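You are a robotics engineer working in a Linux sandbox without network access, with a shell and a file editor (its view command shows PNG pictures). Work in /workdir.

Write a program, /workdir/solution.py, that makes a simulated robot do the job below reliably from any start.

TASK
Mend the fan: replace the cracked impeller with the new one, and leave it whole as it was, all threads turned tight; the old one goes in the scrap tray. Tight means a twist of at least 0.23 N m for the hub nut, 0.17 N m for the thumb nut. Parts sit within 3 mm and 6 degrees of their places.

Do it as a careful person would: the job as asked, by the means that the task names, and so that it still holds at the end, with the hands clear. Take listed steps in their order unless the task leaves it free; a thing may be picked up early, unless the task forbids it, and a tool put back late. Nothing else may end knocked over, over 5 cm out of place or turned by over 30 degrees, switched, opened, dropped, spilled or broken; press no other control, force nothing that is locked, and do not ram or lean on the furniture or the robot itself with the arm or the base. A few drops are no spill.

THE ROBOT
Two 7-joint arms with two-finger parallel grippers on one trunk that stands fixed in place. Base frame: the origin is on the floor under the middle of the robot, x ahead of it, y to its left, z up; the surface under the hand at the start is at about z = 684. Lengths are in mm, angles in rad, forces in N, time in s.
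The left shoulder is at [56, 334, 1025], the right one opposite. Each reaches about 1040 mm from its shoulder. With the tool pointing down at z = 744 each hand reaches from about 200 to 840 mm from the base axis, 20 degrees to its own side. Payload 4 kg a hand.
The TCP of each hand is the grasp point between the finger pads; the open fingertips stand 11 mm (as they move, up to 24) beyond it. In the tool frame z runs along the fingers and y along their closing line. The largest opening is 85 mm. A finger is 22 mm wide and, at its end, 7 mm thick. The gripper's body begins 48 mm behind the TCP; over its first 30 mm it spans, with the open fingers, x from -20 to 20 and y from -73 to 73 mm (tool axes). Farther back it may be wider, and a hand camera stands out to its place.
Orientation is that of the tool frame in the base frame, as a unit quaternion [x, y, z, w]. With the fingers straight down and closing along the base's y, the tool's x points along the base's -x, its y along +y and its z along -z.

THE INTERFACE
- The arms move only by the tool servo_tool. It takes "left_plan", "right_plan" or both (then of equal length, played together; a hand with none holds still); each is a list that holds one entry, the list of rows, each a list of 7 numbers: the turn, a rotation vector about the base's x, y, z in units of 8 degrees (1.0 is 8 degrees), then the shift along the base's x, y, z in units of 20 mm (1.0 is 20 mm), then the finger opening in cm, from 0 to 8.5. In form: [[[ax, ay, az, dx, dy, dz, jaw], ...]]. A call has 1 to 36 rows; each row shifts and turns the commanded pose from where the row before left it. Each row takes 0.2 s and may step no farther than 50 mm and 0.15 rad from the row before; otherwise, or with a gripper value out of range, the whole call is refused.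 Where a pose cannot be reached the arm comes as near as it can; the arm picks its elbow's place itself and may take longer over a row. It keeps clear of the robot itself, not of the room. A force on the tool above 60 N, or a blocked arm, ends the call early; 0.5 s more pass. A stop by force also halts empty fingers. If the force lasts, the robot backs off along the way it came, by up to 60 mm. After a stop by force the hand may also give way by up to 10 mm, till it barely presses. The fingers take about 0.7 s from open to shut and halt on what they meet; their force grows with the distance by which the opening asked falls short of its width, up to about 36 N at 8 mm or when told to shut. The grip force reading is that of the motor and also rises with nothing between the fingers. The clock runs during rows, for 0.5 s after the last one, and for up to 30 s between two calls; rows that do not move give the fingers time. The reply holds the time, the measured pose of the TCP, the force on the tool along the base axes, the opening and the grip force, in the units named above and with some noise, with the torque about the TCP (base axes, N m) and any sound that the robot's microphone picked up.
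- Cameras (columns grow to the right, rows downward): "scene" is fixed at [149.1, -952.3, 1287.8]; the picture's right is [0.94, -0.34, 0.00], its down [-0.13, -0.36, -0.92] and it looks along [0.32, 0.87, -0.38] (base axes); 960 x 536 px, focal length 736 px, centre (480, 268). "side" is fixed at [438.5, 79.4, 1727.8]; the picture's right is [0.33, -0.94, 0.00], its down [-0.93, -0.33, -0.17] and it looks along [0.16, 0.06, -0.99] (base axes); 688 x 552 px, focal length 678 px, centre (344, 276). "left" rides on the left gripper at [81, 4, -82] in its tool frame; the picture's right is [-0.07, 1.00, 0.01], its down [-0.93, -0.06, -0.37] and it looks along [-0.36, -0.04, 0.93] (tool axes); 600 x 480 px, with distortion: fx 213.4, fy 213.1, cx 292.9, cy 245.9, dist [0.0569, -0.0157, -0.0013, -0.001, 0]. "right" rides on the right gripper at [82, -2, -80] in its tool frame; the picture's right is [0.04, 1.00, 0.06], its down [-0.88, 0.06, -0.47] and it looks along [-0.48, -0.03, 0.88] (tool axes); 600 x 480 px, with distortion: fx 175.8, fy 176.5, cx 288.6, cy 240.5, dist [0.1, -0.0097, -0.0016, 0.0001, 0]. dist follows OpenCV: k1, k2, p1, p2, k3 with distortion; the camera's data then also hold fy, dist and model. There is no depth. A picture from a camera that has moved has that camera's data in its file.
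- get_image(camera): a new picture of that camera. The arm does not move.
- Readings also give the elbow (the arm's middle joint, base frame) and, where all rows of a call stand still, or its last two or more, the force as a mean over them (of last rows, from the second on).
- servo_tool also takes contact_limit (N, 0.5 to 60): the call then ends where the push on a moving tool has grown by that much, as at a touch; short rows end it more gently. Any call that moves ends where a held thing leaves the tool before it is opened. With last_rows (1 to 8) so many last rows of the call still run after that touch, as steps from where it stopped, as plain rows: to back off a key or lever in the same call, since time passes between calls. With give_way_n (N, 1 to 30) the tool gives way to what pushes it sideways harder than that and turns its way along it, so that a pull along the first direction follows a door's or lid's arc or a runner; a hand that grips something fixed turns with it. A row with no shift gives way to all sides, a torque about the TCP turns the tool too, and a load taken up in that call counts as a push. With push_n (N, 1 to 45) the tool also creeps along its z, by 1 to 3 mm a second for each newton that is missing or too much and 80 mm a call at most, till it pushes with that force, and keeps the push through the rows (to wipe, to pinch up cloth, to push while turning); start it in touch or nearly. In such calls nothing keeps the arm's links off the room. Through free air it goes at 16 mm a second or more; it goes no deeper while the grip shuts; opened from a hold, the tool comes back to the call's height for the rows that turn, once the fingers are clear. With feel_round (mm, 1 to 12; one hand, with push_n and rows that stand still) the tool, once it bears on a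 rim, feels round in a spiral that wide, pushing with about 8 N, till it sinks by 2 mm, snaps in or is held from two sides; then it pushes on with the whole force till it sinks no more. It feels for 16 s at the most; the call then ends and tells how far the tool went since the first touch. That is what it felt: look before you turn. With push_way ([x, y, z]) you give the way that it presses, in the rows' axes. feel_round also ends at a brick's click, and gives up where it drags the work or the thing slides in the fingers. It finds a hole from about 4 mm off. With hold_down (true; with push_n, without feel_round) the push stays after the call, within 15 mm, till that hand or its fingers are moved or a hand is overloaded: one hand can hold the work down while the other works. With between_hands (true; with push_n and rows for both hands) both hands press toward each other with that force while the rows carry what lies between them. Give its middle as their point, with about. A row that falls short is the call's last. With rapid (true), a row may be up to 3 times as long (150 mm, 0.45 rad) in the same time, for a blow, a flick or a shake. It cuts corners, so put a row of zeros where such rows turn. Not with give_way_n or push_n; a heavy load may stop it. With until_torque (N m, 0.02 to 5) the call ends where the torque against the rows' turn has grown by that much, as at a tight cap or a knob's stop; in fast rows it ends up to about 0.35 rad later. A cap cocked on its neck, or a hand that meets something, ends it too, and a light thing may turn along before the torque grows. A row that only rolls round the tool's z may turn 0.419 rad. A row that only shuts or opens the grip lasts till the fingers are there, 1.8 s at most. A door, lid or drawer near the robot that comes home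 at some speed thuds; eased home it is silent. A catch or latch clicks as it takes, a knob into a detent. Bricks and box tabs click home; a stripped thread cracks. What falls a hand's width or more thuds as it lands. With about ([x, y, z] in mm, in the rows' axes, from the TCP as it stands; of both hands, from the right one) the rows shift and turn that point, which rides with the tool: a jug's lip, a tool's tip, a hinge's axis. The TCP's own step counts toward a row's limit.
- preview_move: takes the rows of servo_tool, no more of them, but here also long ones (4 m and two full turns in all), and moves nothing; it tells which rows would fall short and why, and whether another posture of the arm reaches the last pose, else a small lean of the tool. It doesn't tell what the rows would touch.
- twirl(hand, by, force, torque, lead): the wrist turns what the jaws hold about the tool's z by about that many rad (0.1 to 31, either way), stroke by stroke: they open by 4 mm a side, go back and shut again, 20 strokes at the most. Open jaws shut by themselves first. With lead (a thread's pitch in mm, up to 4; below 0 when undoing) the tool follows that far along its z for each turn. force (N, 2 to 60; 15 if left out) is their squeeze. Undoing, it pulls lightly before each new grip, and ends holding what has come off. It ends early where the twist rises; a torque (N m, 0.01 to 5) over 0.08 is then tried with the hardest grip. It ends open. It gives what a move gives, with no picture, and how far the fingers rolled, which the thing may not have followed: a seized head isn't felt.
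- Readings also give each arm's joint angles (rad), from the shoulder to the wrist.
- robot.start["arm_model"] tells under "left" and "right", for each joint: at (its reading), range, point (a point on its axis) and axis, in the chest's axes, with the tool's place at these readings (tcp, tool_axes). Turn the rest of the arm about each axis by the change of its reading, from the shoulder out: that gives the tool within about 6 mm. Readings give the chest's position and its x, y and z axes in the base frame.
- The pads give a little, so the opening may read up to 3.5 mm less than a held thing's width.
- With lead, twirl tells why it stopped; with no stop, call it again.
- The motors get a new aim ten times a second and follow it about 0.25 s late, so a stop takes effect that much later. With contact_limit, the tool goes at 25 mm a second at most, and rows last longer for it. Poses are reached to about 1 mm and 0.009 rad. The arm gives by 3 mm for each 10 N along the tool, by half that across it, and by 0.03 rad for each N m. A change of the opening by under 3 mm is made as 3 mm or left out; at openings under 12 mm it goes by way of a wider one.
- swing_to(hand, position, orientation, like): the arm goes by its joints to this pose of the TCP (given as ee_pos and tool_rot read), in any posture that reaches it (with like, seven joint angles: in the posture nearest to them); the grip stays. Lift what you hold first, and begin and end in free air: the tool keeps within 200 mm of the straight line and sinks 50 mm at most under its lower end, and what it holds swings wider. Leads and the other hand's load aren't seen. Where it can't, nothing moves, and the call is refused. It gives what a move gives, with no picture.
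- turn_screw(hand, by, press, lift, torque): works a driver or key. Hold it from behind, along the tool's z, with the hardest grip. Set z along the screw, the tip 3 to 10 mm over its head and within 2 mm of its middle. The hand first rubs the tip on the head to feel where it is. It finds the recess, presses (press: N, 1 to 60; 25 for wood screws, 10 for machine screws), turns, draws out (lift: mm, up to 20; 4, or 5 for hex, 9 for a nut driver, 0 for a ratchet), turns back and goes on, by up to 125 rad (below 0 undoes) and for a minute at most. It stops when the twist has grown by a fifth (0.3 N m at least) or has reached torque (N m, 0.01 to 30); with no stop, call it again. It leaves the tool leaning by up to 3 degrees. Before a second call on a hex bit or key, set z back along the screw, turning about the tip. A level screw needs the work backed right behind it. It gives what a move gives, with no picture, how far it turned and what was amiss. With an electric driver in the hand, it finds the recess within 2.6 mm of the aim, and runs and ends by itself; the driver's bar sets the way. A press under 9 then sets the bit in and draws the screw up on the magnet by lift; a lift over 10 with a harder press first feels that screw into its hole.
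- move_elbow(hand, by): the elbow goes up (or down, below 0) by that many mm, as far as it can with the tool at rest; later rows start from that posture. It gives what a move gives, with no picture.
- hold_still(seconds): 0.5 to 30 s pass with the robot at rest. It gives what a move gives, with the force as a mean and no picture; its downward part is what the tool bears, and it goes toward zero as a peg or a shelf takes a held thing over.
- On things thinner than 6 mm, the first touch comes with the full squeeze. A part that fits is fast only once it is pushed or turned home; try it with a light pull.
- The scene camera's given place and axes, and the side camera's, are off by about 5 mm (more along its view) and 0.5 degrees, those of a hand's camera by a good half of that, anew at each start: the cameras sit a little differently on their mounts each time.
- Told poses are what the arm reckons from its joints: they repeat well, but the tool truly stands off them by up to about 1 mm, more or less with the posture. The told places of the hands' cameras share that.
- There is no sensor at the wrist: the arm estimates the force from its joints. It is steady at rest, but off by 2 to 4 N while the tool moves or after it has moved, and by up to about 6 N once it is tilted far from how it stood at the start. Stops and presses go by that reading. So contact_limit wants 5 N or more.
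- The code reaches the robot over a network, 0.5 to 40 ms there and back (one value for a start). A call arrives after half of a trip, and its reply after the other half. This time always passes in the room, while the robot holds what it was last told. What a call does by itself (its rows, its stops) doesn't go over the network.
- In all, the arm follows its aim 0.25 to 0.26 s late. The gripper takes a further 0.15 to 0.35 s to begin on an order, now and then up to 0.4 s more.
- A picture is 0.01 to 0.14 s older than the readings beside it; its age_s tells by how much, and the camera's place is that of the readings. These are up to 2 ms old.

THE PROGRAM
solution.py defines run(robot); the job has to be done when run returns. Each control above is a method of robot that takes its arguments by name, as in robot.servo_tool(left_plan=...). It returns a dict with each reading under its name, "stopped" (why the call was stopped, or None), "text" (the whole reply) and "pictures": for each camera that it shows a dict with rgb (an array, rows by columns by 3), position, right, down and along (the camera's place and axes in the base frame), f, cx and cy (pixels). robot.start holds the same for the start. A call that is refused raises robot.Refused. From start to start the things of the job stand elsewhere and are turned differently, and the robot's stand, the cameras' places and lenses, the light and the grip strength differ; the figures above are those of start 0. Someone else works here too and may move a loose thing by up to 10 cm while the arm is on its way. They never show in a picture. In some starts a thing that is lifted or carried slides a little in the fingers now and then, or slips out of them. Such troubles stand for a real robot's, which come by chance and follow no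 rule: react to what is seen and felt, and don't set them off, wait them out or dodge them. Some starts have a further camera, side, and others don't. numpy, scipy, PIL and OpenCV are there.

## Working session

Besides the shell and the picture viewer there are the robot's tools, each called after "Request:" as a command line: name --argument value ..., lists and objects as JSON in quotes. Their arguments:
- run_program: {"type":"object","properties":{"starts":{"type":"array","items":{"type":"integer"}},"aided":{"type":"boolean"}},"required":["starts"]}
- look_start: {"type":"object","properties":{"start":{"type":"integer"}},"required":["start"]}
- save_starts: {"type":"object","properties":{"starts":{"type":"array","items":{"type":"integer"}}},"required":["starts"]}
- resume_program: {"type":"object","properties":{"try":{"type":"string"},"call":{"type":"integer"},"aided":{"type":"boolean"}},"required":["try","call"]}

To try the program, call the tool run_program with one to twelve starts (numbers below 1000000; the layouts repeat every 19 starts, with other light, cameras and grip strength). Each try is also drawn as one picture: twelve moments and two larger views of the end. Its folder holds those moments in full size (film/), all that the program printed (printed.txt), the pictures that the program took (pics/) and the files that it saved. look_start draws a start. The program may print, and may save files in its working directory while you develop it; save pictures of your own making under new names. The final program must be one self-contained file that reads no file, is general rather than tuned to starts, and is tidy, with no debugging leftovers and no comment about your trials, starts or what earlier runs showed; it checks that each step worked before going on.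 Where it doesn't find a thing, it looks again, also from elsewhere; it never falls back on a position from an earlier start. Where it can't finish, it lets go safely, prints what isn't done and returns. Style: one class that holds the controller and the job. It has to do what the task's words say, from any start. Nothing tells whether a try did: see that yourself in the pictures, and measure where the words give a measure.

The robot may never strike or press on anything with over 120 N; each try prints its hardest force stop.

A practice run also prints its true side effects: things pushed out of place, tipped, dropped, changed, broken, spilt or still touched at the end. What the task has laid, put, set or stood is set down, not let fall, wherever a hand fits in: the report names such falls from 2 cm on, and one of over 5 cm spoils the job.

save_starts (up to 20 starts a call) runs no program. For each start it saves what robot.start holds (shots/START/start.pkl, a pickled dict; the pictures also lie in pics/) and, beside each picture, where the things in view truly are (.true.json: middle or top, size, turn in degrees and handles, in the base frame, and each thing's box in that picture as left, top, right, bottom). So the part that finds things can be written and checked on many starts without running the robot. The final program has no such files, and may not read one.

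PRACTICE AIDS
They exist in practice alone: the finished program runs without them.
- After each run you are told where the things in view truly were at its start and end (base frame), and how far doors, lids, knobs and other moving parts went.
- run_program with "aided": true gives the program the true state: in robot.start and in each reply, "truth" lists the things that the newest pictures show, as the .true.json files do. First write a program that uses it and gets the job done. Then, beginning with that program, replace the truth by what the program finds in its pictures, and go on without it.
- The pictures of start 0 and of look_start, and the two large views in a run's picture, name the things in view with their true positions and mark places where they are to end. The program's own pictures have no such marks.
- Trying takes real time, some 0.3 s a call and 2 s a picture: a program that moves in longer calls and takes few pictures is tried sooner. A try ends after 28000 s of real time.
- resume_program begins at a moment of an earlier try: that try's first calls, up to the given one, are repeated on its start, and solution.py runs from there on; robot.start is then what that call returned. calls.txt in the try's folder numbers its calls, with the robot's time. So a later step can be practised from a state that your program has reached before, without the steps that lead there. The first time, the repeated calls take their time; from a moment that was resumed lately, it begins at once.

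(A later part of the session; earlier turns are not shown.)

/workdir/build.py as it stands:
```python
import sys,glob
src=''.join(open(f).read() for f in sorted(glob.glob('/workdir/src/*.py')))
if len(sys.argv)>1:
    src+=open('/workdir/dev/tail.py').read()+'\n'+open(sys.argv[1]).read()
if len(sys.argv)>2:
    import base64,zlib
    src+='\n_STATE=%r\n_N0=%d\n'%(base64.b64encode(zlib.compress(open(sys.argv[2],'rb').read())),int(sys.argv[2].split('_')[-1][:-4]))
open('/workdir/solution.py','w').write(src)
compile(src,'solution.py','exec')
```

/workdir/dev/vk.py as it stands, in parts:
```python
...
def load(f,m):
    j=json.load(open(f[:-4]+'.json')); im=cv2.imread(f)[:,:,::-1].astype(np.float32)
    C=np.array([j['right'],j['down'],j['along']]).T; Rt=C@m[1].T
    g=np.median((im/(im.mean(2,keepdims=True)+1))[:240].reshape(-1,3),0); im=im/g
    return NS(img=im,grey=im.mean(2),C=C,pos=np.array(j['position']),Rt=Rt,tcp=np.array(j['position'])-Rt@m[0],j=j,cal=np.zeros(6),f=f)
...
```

Request:
run_program --starts '[256,257,258,259,260,261,262,263,264,265,266,267]'

```text
start 256: the program ran to its end; ended at 1393 s after 773 calls; force stops 0; side effects: none; picture: runs/069_start256/film.png
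truly, at the start (base frame, mm): new impeller middle [565.0, -402.0, 799.0], turned 141.0 degrees; finger guard middle [671.0, -136.0, 881.0], turned -95.0 degrees; hub nut middle [671.0, -136.0, 871.0], turned -95.0 degrees; thumb nut middle [678.0, -65.0, 871.0], turned -95.0 degrees; thumb nut middle [665.0, -207.0, 871.0], turned -95.0 degrees; front disc middle [671.0, -136.0, 888.0], turned -95.0 degrees; cracked impeller middle [672.0, -136.0, 848.0], turned -95.0 degrees; scrap tray top [671.0, 78.0, 789.0], turned -117.0 degrees
truly, at the end (base frame, mm): new impeller middle [671.0, -137.0, 848.0], turned 163.0 degrees; finger guard middle [672.0, -135.0, 881.0], turned -95.0 degrees; hub nut middle [671.0, -136.0, 871.0], turned -138.0 degrees; thumb nut middle [665.0, -207.0, 871.0], turned -138.0 degrees; front disc middle [671.0, -136.0, 888.0], turned -95.0 degrees; cracked impeller middle [675.0, 82.0, 803.0], turned 2.0 degrees; scrap tray top [671.0, 78.0, 789.0], turned -117.0 degrees
The fan is mended.

start 257: the program ran to its end; ended at 1422 s after 806 calls; force stops 0; side effects: none; picture: runs/069_start257/film.png
truly, at the start (base frame, mm): new impeller middle [526.0, -432.0, 665.0], turned -93.0 degrees; finger guard middle [520.0, -95.0, 726.0], turned -92.0 degrees; thumb nut middle [523.0, -33.0, 719.0], turned -92.0 degrees; thumb nut middle [518.0, -158.0, 719.0], turned -92.0 degrees; front disc middle [520.0, -95.0, 732.0], turned -92.0 degrees; cracked impeller middle [521.0, -95.0, 702.0], turned -92.0 degrees; scrap tray top [399.0, 276.0, 657.0], turned -12.0 degrees; scrap tray middle [399.0, 276.0, 666.0], turned -12.0 degrees
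truly, at the end (base frame, mm): new impeller middle [521.0, -94.0, 702.0], turned -40.0 degrees; finger guard middle [520.0, -95.0, 726.0], turned -92.0 degrees; hub nut middle [520.0, -95.0, 719.0], turned 89.0 degrees; thumb nut middle [523.0, -33.0, 719.0], turned 35.0 degrees; thumb nut middle [518.0, -158.0, 719.0], turned 45.0 degrees; front disc middle [520.0, -95.0, 732.0], turned -92.0 degrees; cracked impeller middle [400.0, 278.0, 668.0], turned 20.0 degrees; scrap tray top [399.0, 276.0, 657.0], turned -12.0 degrees; scrap tray middle [399.0, 276.0, 666.0], turned -12.0 degrees
The fan is mended.

start 258: the program ran to its end; ended at 1351 s after 789 calls; force stops 0; side effects: none; picture: runs/069_start258/film.png
truly, at the start (base frame, mm): new impeller middle [456.0, -267.0, 818.0], turned -45.0 degrees; finger guard middle [572.0, 52.0, 896.0], turned -93.0 degrees; hub nut middle [572.0, 52.0, 887.0], turned -93.0 degrees; thumb nut middle [576.0, 120.0, 887.0], turned -93.0 degrees; thumb nut middle [567.0, -17.0, 887.0], turned -93.0 degrees; front disc middle [572.0, 52.0, 903.0], turned -93.0 degrees; cracked impeller middle [573.0, 52.0, 865.0], turned -93.0 degrees; scrap tray top [664.0, 237.0, 808.0], turned -16.0 degrees
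truly, at the end (base frame, mm): new impeller middle [572.0, 53.0, 865.0], turned 10.0 degrees; finger guard middle [573.0, 53.0, 896.0], turned -93.0 degrees; hub nut middle [572.0, 52.0, 887.0], turned 129.0 degrees; thumb nut middle [576.0, 120.0, 887.0], turned 116.0 degrees; thumb nut middle [567.0, -17.0, 887.0], turned 128.0 degrees; front disc middle [572.0, 52.0, 903.0], turned -94.0 degrees; cracked impeller middle [664.0, 236.0, 822.0], turned -74.0 degrees; scrap tray top [665.0, 237.0, 808.0], turned -16.0 degrees
Trouble when trying to fit the new impeller: the fingers missed the new impeller
Trouble when trying to fit the guard: the guard did not go onto its seat
The fan is mended.

start 259: the program ran to its end; ended at 1419 s after 827 calls; force stops 0; side effects: none; picture: runs/069_start259/film.png
truly, at the start (base frame, mm): new impeller middle [426.0, -5.0, 757.0], turned -105.0 degrees; finger guard middle [563.0, -96.0, 827.0], turned -91.0 degrees; hub nut middle [563.0, -96.0, 819.0], turned -91.0 degrees; thumb nut middle [564.0, -34.0, 819.0], turned -91.0 degrees; thumb nut middle [562.0, -158.0, 819.0], turned -91.0 degrees; front disc middle [563.0, -96.0, 833.0], turned -91.0 degrees; cracked impeller middle [564.0, -96.0, 799.0], turned -91.0 degrees; scrap tray top [588.0, -281.0, 748.0], turned -126.0 degrees; scrap tray middle [588.0, -281.0, 759.0], turned -126.0 degrees
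truly, at the end (base frame, mm): new impeller middle [564.0, -97.0, 799.0], turned -143.0 degrees; finger guard middle [564.0, -96.0, 827.0], turned -91.0 degrees; hub nut middle [563.0, -96.0, 819.0], turned 19.0 degrees; thumb nut middle [564.0, -34.0, 819.0], turned -10.0 degrees; thumb nut middle [562.0, -158.0, 819.0], turned 18.0 degrees; front disc middle [563.0, -96.0, 833.0], turned -91.0 degrees; cracked impeller middle [587.0, -281.0, 761.0], turned -111.0 degrees; scrap tray top [588.0, -281.0, 748.0], turned -126.0 degrees; scrap tray middle [588.0, -281.0, 759.0], turned -126.0 degrees
Trouble when trying to fit the new impeller: the fingers landed on top of the new impeller
The fan is mended.

start 260: the program ran to its end; ended at 1267 s after 705 calls; force stops 0; side effects: none; picture: runs/069_start260/film.png
truly, at the start (base frame, mm): new impeller middle [523.0, -357.0, 631.0], turned -128.0 degrees; finger guard middle [601.0, -1.0, 694.0], turned -91.0 degrees; thumb nut middle [603.0, 64.0, 687.0], turned -91.0 degrees; thumb nut middle [600.0, -67.0, 687.0], turned -91.0 degrees; front disc middle [601.0, -1.0, 699.0], turned -91.0 degrees; cracked impeller middle [602.0, -1.0, 669.0], turned -91.0 degrees; scrap tray top [541.0, 365.0, 623.0], turned -52.0 degrees; scrap tray middle [541.0, 365.0, 632.0], turned -52.0 degrees
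truly, at the end (base frame, mm): new impeller middle [601.0, -1.0, 669.0], turned 64.0 degrees; finger guard middle [601.0, 0.0, 694.0], turned -91.0 degrees; thumb nut middle [600.0, -67.0, 687.0], turned -149.0 degrees; front disc middle [601.0, -1.0, 699.0], turned -91.0 degrees; cracked impeller middle [542.0, 364.0, 634.0], turned -56.0 degrees; scrap tray top [541.0, 365.0, 623.0], turned -52.0 degrees; scrap tray middle [541.0, 365.0, 632.0], turned -52.0 degrees
The fan is mended.

start 261: the program ran to its end; ended at 1412 s after 780 calls; force stops 0; side effects: none; picture: runs/069_start261/film.png
truly, at the start (base frame, mm): new impeller middle [568.0, 248.0, 815.0], turned -24.0 degrees; finger guard middle [543.0, 88.0, 889.0], turned -84.0 degrees; hub nut middle [543.0, 88.0, 881.0], turned -84.0 degrees; thumb nut middle [536.0, 157.0, 881.0], turned -84.0 degrees; thumb nut middle [551.0, 19.0, 881.0], turned -84.0 degrees; front disc middle [543.0, 88.0, 896.0], turned -84.0 degrees; cracked impeller middle [544.0, 88.0, 859.0], turned -84.0 degrees; scrap tray top [678.0, -232.0, 806.0], turned -70.0 degrees
truly, at the end (base frame, mm): new impeller middle [544.0, 87.0, 859.0], turned -134.0 degrees; finger guard middle [544.0, 89.0, 889.0], turned -84.0 degrees; hub nut middle [543.0, 88.0, 881.0], turned 173.0 degrees; thumb nut middle [551.0, 19.0, 881.0], turned 165.0 degrees; front disc middle [543.0, 88.0, 896.0], turned -84.0 degrees; cracked impeller middle [684.0, -233.0, 819.0], turned -171.0 degrees; scrap tray top [678.0, -232.0, 806.0], turned -70.0 degrees
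The fan is mended.

start 262: the program ran to its end; ended at 1223 s after 713 calls; force stops 0; side effects: none; picture: runs/069_start262/film.png
truly, at the start (base frame, mm): new impeller middle [627.0, -147.0, 666.0], turned 52.0 degrees; finger guard middle [589.0, 109.0, 733.0], turned -86.0 degrees; thumb nut middle [585.0, 175.0, 725.0], turned -86.0 degrees; thumb nut middle [594.0, 43.0, 725.0], turned -86.0 degrees; front disc middle [589.0, 109.0, 739.0], turned -86.0 degrees; cracked impeller middle [590.0, 109.0, 706.0], turned -86.0 degrees; scrap tray top [603.0, 328.0, 658.0], turned -114.0 degrees; scrap tray middle [603.0, 328.0, 667.0], turned -114.0 degrees
truly, at the end (base frame, mm): new impeller middle [589.0, 110.0, 706.0], turned 16.0 degrees; finger guard middle [590.0, 110.0, 733.0], turned -86.0 degrees; thumb nut middle [585.0, 175.0, 725.0], turned 174.0 degrees; front disc middle [589.0, 109.0, 739.0], turned -86.0 degrees; cracked impeller middle [606.0, 330.0, 669.0], turned -64.0 degrees; scrap tray top [603.0, 328.0, 658.0], turned -114.0 degrees; scrap tray middle [603.0, 328.0, 667.0], turned -114.0 degrees
The fan is mended.

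start 263: the program ran to its end; ended at 1334 s after 756 calls; force stops 0; side effects: none; picture: runs/069_start263/film.png
truly, at the start (base frame, mm): new impeller middle [577.0, 214.0, 702.0], turned 94.0 degrees; finger guard middle [614.0, 36.0, 766.0], turned -91.0 degrees; hub nut middle [614.0, 36.0, 759.0], turned -91.0 degrees; thumb nut middle [615.0, 99.0, 759.0], turned -91.0 degrees; thumb nut middle [614.0, -27.0, 759.0], turned -91.0 degrees; front disc middle [614.0, 36.0, 772.0], turned -91.0 degrees; cracked impeller middle [615.0, 36.0, 740.0], turned -91.0 degrees; scrap tray top [455.0, -137.0, 694.0], turned -73.0 degrees; scrap tray middle [455.0, -137.0, 703.0], turned -73.0 degrees; leaflet middle [836.0, -82.0, 803.0], turned -90.0 degrees
truly, at the end (base frame, mm): new impeller middle [614.0, 36.0, 740.0], turned 63.0 degrees; finger guard middle [615.0, 37.0, 766.0], turned -91.0 degrees; hub nut middle [614.0, 36.0, 759.0], turned -86.0 degrees; thumb nut middle [615.0, 99.0, 759.0], turned -93.0 degrees; thumb nut middle [614.0, -27.0, 759.0], turned -13.0 degrees; front disc middle [614.0, 36.0, 772.0], turned -91.0 degrees; cracked impeller middle [456.0, -135.0, 705.0], turned -110.0 degrees; scrap tray top [456.0, -138.0, 694.0], turned -73.0 degrees
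The fan is mended.

start 264: the program ran to its end; ended at 1399 s after 778 calls; force stops 0; side effects: none; picture: runs/069_start264/film.png
truly, at the start (base frame, mm): new impeller middle [526.0, 390.0, 752.0], turned -120.0 degrees; finger guard middle [570.0, 93.0, 820.0], turned -84.0 degrees; thumb nut middle [563.0, 160.0, 812.0], turned -84.0 degrees; thumb nut middle [577.0, 26.0, 812.0], turned -84.0 degrees; front disc middle [570.0, 93.0, 826.0], turned -84.0 degrees; cracked impeller middle [571.0, 93.0, 793.0], turned -84.0 degrees; scrap tray top [600.0, -147.0, 744.0], turned -127.0 degrees; scrap tray middle [600.0, -147.0, 754.0], turned -127.0 degrees
truly, at the end (base frame, mm): new impeller middle [571.0, 92.0, 793.0], turned -135.0 degrees; finger guard middle [570.0, 94.0, 820.0], turned -84.0 degrees; thumb nut middle [577.0, 26.0, 812.0], turned 174.0 degrees; front disc middle [570.0, 93.0, 826.0], turned -84.0 degrees; cracked impeller middle [608.0, -145.0, 755.0], turned -44.0 degrees; scrap tray top [600.0, -147.0, 744.0], turned -127.0 degrees
The fan is mended.

start 265: the program ran to its end; ended at 1170 s after 682 calls; force stops 0; side effects: none; picture: runs/069_start265/film.png
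truly, at the start (base frame, mm): new impeller middle [505.0, 27.0, 668.0], turned -177.0 degrees; finger guard middle [459.0, -130.0, 733.0], turned -97.0 degrees; hub nut middle [459.0, -130.0, 725.0], turned -97.0 degrees; thumb nut middle [467.0, -64.0, 726.0], turned -97.0 degrees; thumb nut middle [451.0, -197.0, 726.0], turned -97.0 degrees; front disc middle [459.0, -130.0, 739.0], turned -97.0 degrees; cracked impeller middle [460.0, -130.0, 707.0], turned -97.0 degrees; scrap tray top [345.0, -426.0, 661.0], turned -40.0 degrees; scrap tray middle [345.0, -426.0, 670.0], turned -40.0 degrees
truly, at the end (base frame, mm): new impeller middle [459.0, -131.0, 707.0], turned 161.0 degrees; finger guard middle [459.0, -129.0, 733.0], turned -97.0 degrees; hub nut middle [459.0, -130.0, 725.0], turned 14.0 degrees; thumb nut middle [467.0, -64.0, 726.0], turned 100.0 degrees; thumb nut middle [451.0, -197.0, 726.0], turned 117.0 degrees; front disc middle [459.0, -130.0, 739.0], turned -97.0 degrees; cracked impeller middle [344.0, -426.0, 672.0], turned -142.0 degrees; scrap tray top [345.0, -426.0, 661.0], turned -40.0 degrees; scrap tray middle [345.0, -426.0, 670.0], turned -40.0 degrees
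The fan is mended.

start 266: the program ran to its end; ended at 1401 s after 759 calls; force stops 0; side effects: none; picture: runs/069_start266/film.png
truly, at the start (base frame, mm): new impeller middle [509.0, 305.0, 695.0], turned 135.0 degrees; finger guard middle [647.0, 120.0, 760.0], turned -87.0 degrees; hub nut middle [647.0, 120.0, 752.0], turned -87.0 degrees; thumb nut middle [643.0, 183.0, 753.0], turned -87.0 degrees; thumb nut middle [650.0, 56.0, 753.0], turned -87.0 degrees; front disc middle [647.0, 120.0, 766.0], turned -87.0 degrees; cracked impeller middle [648.0, 120.0, 734.0], turned -87.0 degrees; scrap tray top [656.0, -84.0, 687.0], turned -53.0 degrees; scrap tray middle [656.0, -84.0, 697.0], turned -53.0 degrees
truly, at the end (base frame, mm): new impeller middle [646.0, 120.0, 734.0], turned 67.0 degrees; finger guard middle [647.0, 121.0, 760.0], turned -87.0 degrees; hub nut middle [647.0, 120.0, 752.0], turned -159.0 degrees; thumb nut middle [643.0, 183.0, 753.0], turned 175.0 degrees; thumb nut middle [650.0, 56.0, 753.0], turned -151.0 degrees; front disc middle [647.0, 120.0, 766.0], turned -87.0 degrees; cracked impeller middle [654.0, -81.0, 699.0], turned 176.0 degrees; scrap tray top [656.0, -84.0, 687.0], turned -53.0 degrees
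The fan is mended.

start 267: the program ran to its end; ended at 1502 s after 847 calls; force stops 0; side effects: none; picture: runs/069_start267/film.png
truly, at the start (base frame, mm): new impeller middle [369.0, -304.0, 660.0], turned -65.0 degrees; finger guard middle [518.0, 3.0, 724.0], turned -90.0 degrees; hub nut middle [518.0, 3.0, 717.0], turned -90.0 degrees; thumb nut middle [518.0, 67.0, 717.0], turned -90.0 degrees; thumb nut middle [518.0, -60.0, 717.0], turned -90.0 degrees; front disc middle [518.0, 3.0, 730.0], turned -90.0 degrees; cracked impeller middle [519.0, 3.0, 699.0], turned -90.0 degrees; scrap tray top [510.0, 270.0, 653.0], turned -107.0 degrees; scrap tray middle [510.0, 270.0, 662.0], turned -107.0 degrees; leaflet middle [811.0, 106.0, 763.0], turned -91.0 degrees
truly, at the end (base frame, mm): new impeller middle [517.0, 3.0, 699.0], turned 114.0 degrees; finger guard middle [518.0, 4.0, 724.0], turned -90.0 degrees; hub nut middle [518.0, 3.0, 717.0], turned 111.0 degrees; thumb nut middle [518.0, -60.0, 717.0], turned -32.0 degrees; front disc middle [518.0, 3.0, 730.0], turned -90.0 degrees; cracked impeller middle [512.0, 272.0, 664.0], turned -64.0 degrees; scrap tray top [512.0, 270.0, 653.0], turned -107.0 degrees; scrap tray middle [512.0, 270.0, 662.0], turned -107.0 degrees
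The fan is mended.
```

```bash
cd /workdir && python3 - <<'EOF'
import json,glob,numpy as np,cv2
fans={256:[671,-136,874],260:[601,-1,690],261:[543,88,884],262:[589,109,728],264:[570,93,815],267:[518,3,720]}
tiles=[];ends=[]
for s,p in fans.items():
    fs=sorted(glob.glob(f'runs/069_start{s}/pics/*.json')); last=int(fs[-1].split('/')[-1][:3])
    best=None
    for f in fs:
        if int(f.split('/')[-1][:3])<last-40: continue
        c=json.load(open(f)); d=np.array(p)-c['position']
        z=d@c['along']; x,y=d@c['right']/z,d@c['down']/z
        k=1+c['dist'][0]*(x*x+y*y)
        u,v=c['cx']+c['f']*x*k,c['cy']+c['f']*y*k
        if z>0 and 0<u<600 and 0<v<480:
            sc=-d[2]/np.linalg.norm(d)
            if best is None or sc>best[0]: best=(sc,f,u,v,c['f']*110/z)
    t=np.zeros((260,260,3),np.uint8)
    if best:
        _,f,u,v,r=best; im=cv2.imread(f[:-4]+'png')
        t=cv2.resize(cv2.getRectSubPix(im,(int(2*r),int(2*r)),(u,v)),(260,260),interpolation=cv2.INTER_CUBIC)
    cv2.putText(t,f"{s}",(5,20),0,0.6,(0,255,255),2); tiles.append(t)
    e=cv2.imread(sorted(glob.glob(f'runs/069_start{s}/film/*.png'))[-1]); ends.append(cv2.resize(e,(520,290),interpolation=cv2.INTER_AREA))
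cv2.imwrite('v/hidden_nuts2.png',np.vstack([np.hstack(tiles),np.hstack(ends[:3]),np.hstack(ends[3:])]))
EOF
cmp solution.py runs/069_start267/solution.py && echo "delivered file = file that ran"; grep -nE "^(import|from) |^class |^def run" solution.py; grep -ciE "truth|pickle|imwrite|[^_]open\(" solution.py; grep -h Trouble runs/068_*/printed.txt runs/069_*/printed.txt
```

```text
delivered file = file that ran
6:from contextlib import suppress
7:from types import SimpleNamespace as Record
9:import cv2
10:import numpy as np
11:from scipy import ndimage
12:from scipy.optimize import least_squares
13:from scipy.spatial.transform import Rotation
125:class FanRepair:
1466:def run(robot):
0
Trouble when trying to fit the front disc: the front disc did not go onto its seat
Trouble when trying to fit the new impeller: the fingers missed the new impeller
Trouble when trying to fit the guard: the guard did not go onto its seat
Trouble when trying to fit the new impeller: the fingers landed on top of the new impeller
```

View /workdir/v/hidden_nuts2.png

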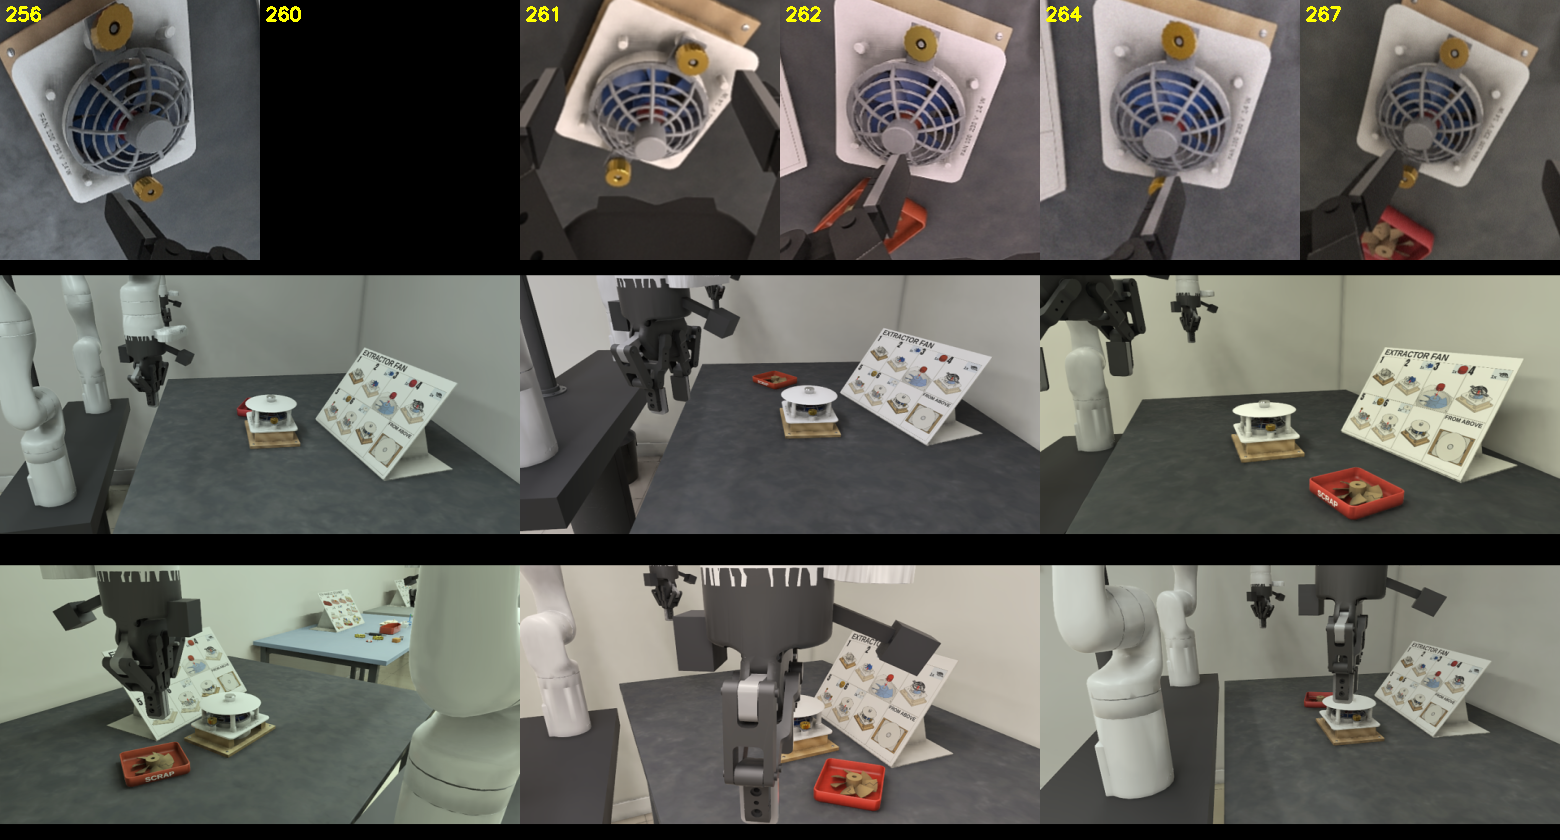

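```bash
cd /workdir && for s in 260 262; do grep twirl runs/069_start$s/calls.txt | tail -1; done
```

```text
625 1164.2 s twirl
630 1119.4 s twirl
```

```bash
cd /workdir && printf 'def run(robot):\n    robot.get_image(camera="left")\n    robot.get_image(camera="right")\n' > solution.py
```

```text
(no output)
```

Request:
resume_program --try "069_start260" --call 648

```text
start 260: the program ran to its end; ended at 1184 s after 2 calls; force stops 0; side effects: the hand isn't clear of fan nut; picture: runs/070_start260/film.png
truly, at the start (base frame, mm): new impeller middle [523.0, -357.0, 631.0], turned -128.0 degrees; finger guard middle [601.0, -1.0, 694.0], turned -91.0 degrees; thumb nut middle [603.0, 64.0, 687.0], turned -91.0 degrees; thumb nut middle [600.0, -67.0, 687.0], turned -91.0 degrees; front disc middle [601.0, -1.0, 699.0], turned -91.0 degrees; cracked impeller middle [602.0, -1.0, 669.0], turned -91.0 degrees; scrap tray top [541.0, 365.0, 623.0], turned -52.0 degrees; scrap tray middle [541.0, 365.0, 632.0], turned -52.0 degrees
truly, at the end (base frame, mm): new impeller middle [601.0, -1.0, 669.0], turned 64.0 degrees; finger guard middle [601.0, 0.0, 694.0], turned -91.0 degrees; hub nut middle [601.0, -1.0, 686.0], turned -132.0 degrees; thumb nut middle [603.0, 64.0, 687.0], turned -135.0 degrees; thumb nut middle [600.0, -67.0, 687.0], turned -149.0 degrees; front disc middle [436.0, 152.0, 655.0], turned -62.0 degrees; cracked impeller middle [542.0, 364.0, 634.0], turned -56.0 degrees; scrap tray top [541.0, 365.0, 623.0], turned -52.0 degrees; leaflet middle [895.0, 59.0, 737.0], turned -73.0 degrees; scrap tray middle [541.0, 365.0, 632.0], turned -52.0 degrees
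```

Request:
resume_program --try "069_start262" --call 653

```text
start 262: the program ran to its end; ended at 1141 s after 2 calls; force stops 0; side effects: the hand isn't clear of fan nut; picture: runs/071_start262/film.png
truly, at the start (base frame, mm): new impeller middle [627.0, -147.0, 666.0], turned 52.0 degrees; finger guard middle [589.0, 109.0, 733.0], turned -86.0 degrees; thumb nut middle [585.0, 175.0, 725.0], turned -86.0 degrees; thumb nut middle [594.0, 43.0, 725.0], turned -86.0 degrees; front disc middle [589.0, 109.0, 739.0], turned -86.0 degrees; cracked impeller middle [590.0, 109.0, 706.0], turned -86.0 degrees; scrap tray top [603.0, 328.0, 658.0], turned -114.0 degrees; scrap tray middle [603.0, 328.0, 667.0], turned -114.0 degrees
truly, at the end (base frame, mm): new impeller middle [589.0, 110.0, 706.0], turned 16.0 degrees; finger guard middle [590.0, 110.0, 733.0], turned -86.0 degrees; hub nut middle [589.0, 109.0, 725.0], turned 150.0 degrees; thumb nut middle [585.0, 175.0, 725.0], turned 174.0 degrees; thumb nut middle [594.0, 43.0, 725.0], turned 148.0 degrees; front disc middle [428.0, -52.0, 692.0], turned -109.0 degrees; cracked impeller middle [606.0, 330.0, 669.0], turned -64.0 degrees; scrap tray top [603.0, 328.0, 658.0], turned -114.0 degrees; scrap tray middle [603.0, 328.0, 667.0], turned -114.0 degrees; leaflet middle [831.0, 62.0, 771.0], turned -79.0 degrees
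```

```bash
cd /workdir && python3 build.py && cmp solution.py runs/069_start267/solution.py && wc -l solution.py && echo "final file restored, identical to the one that ran"
```

```text
1467 solution.py
final file restored, identical to the one that ran
```

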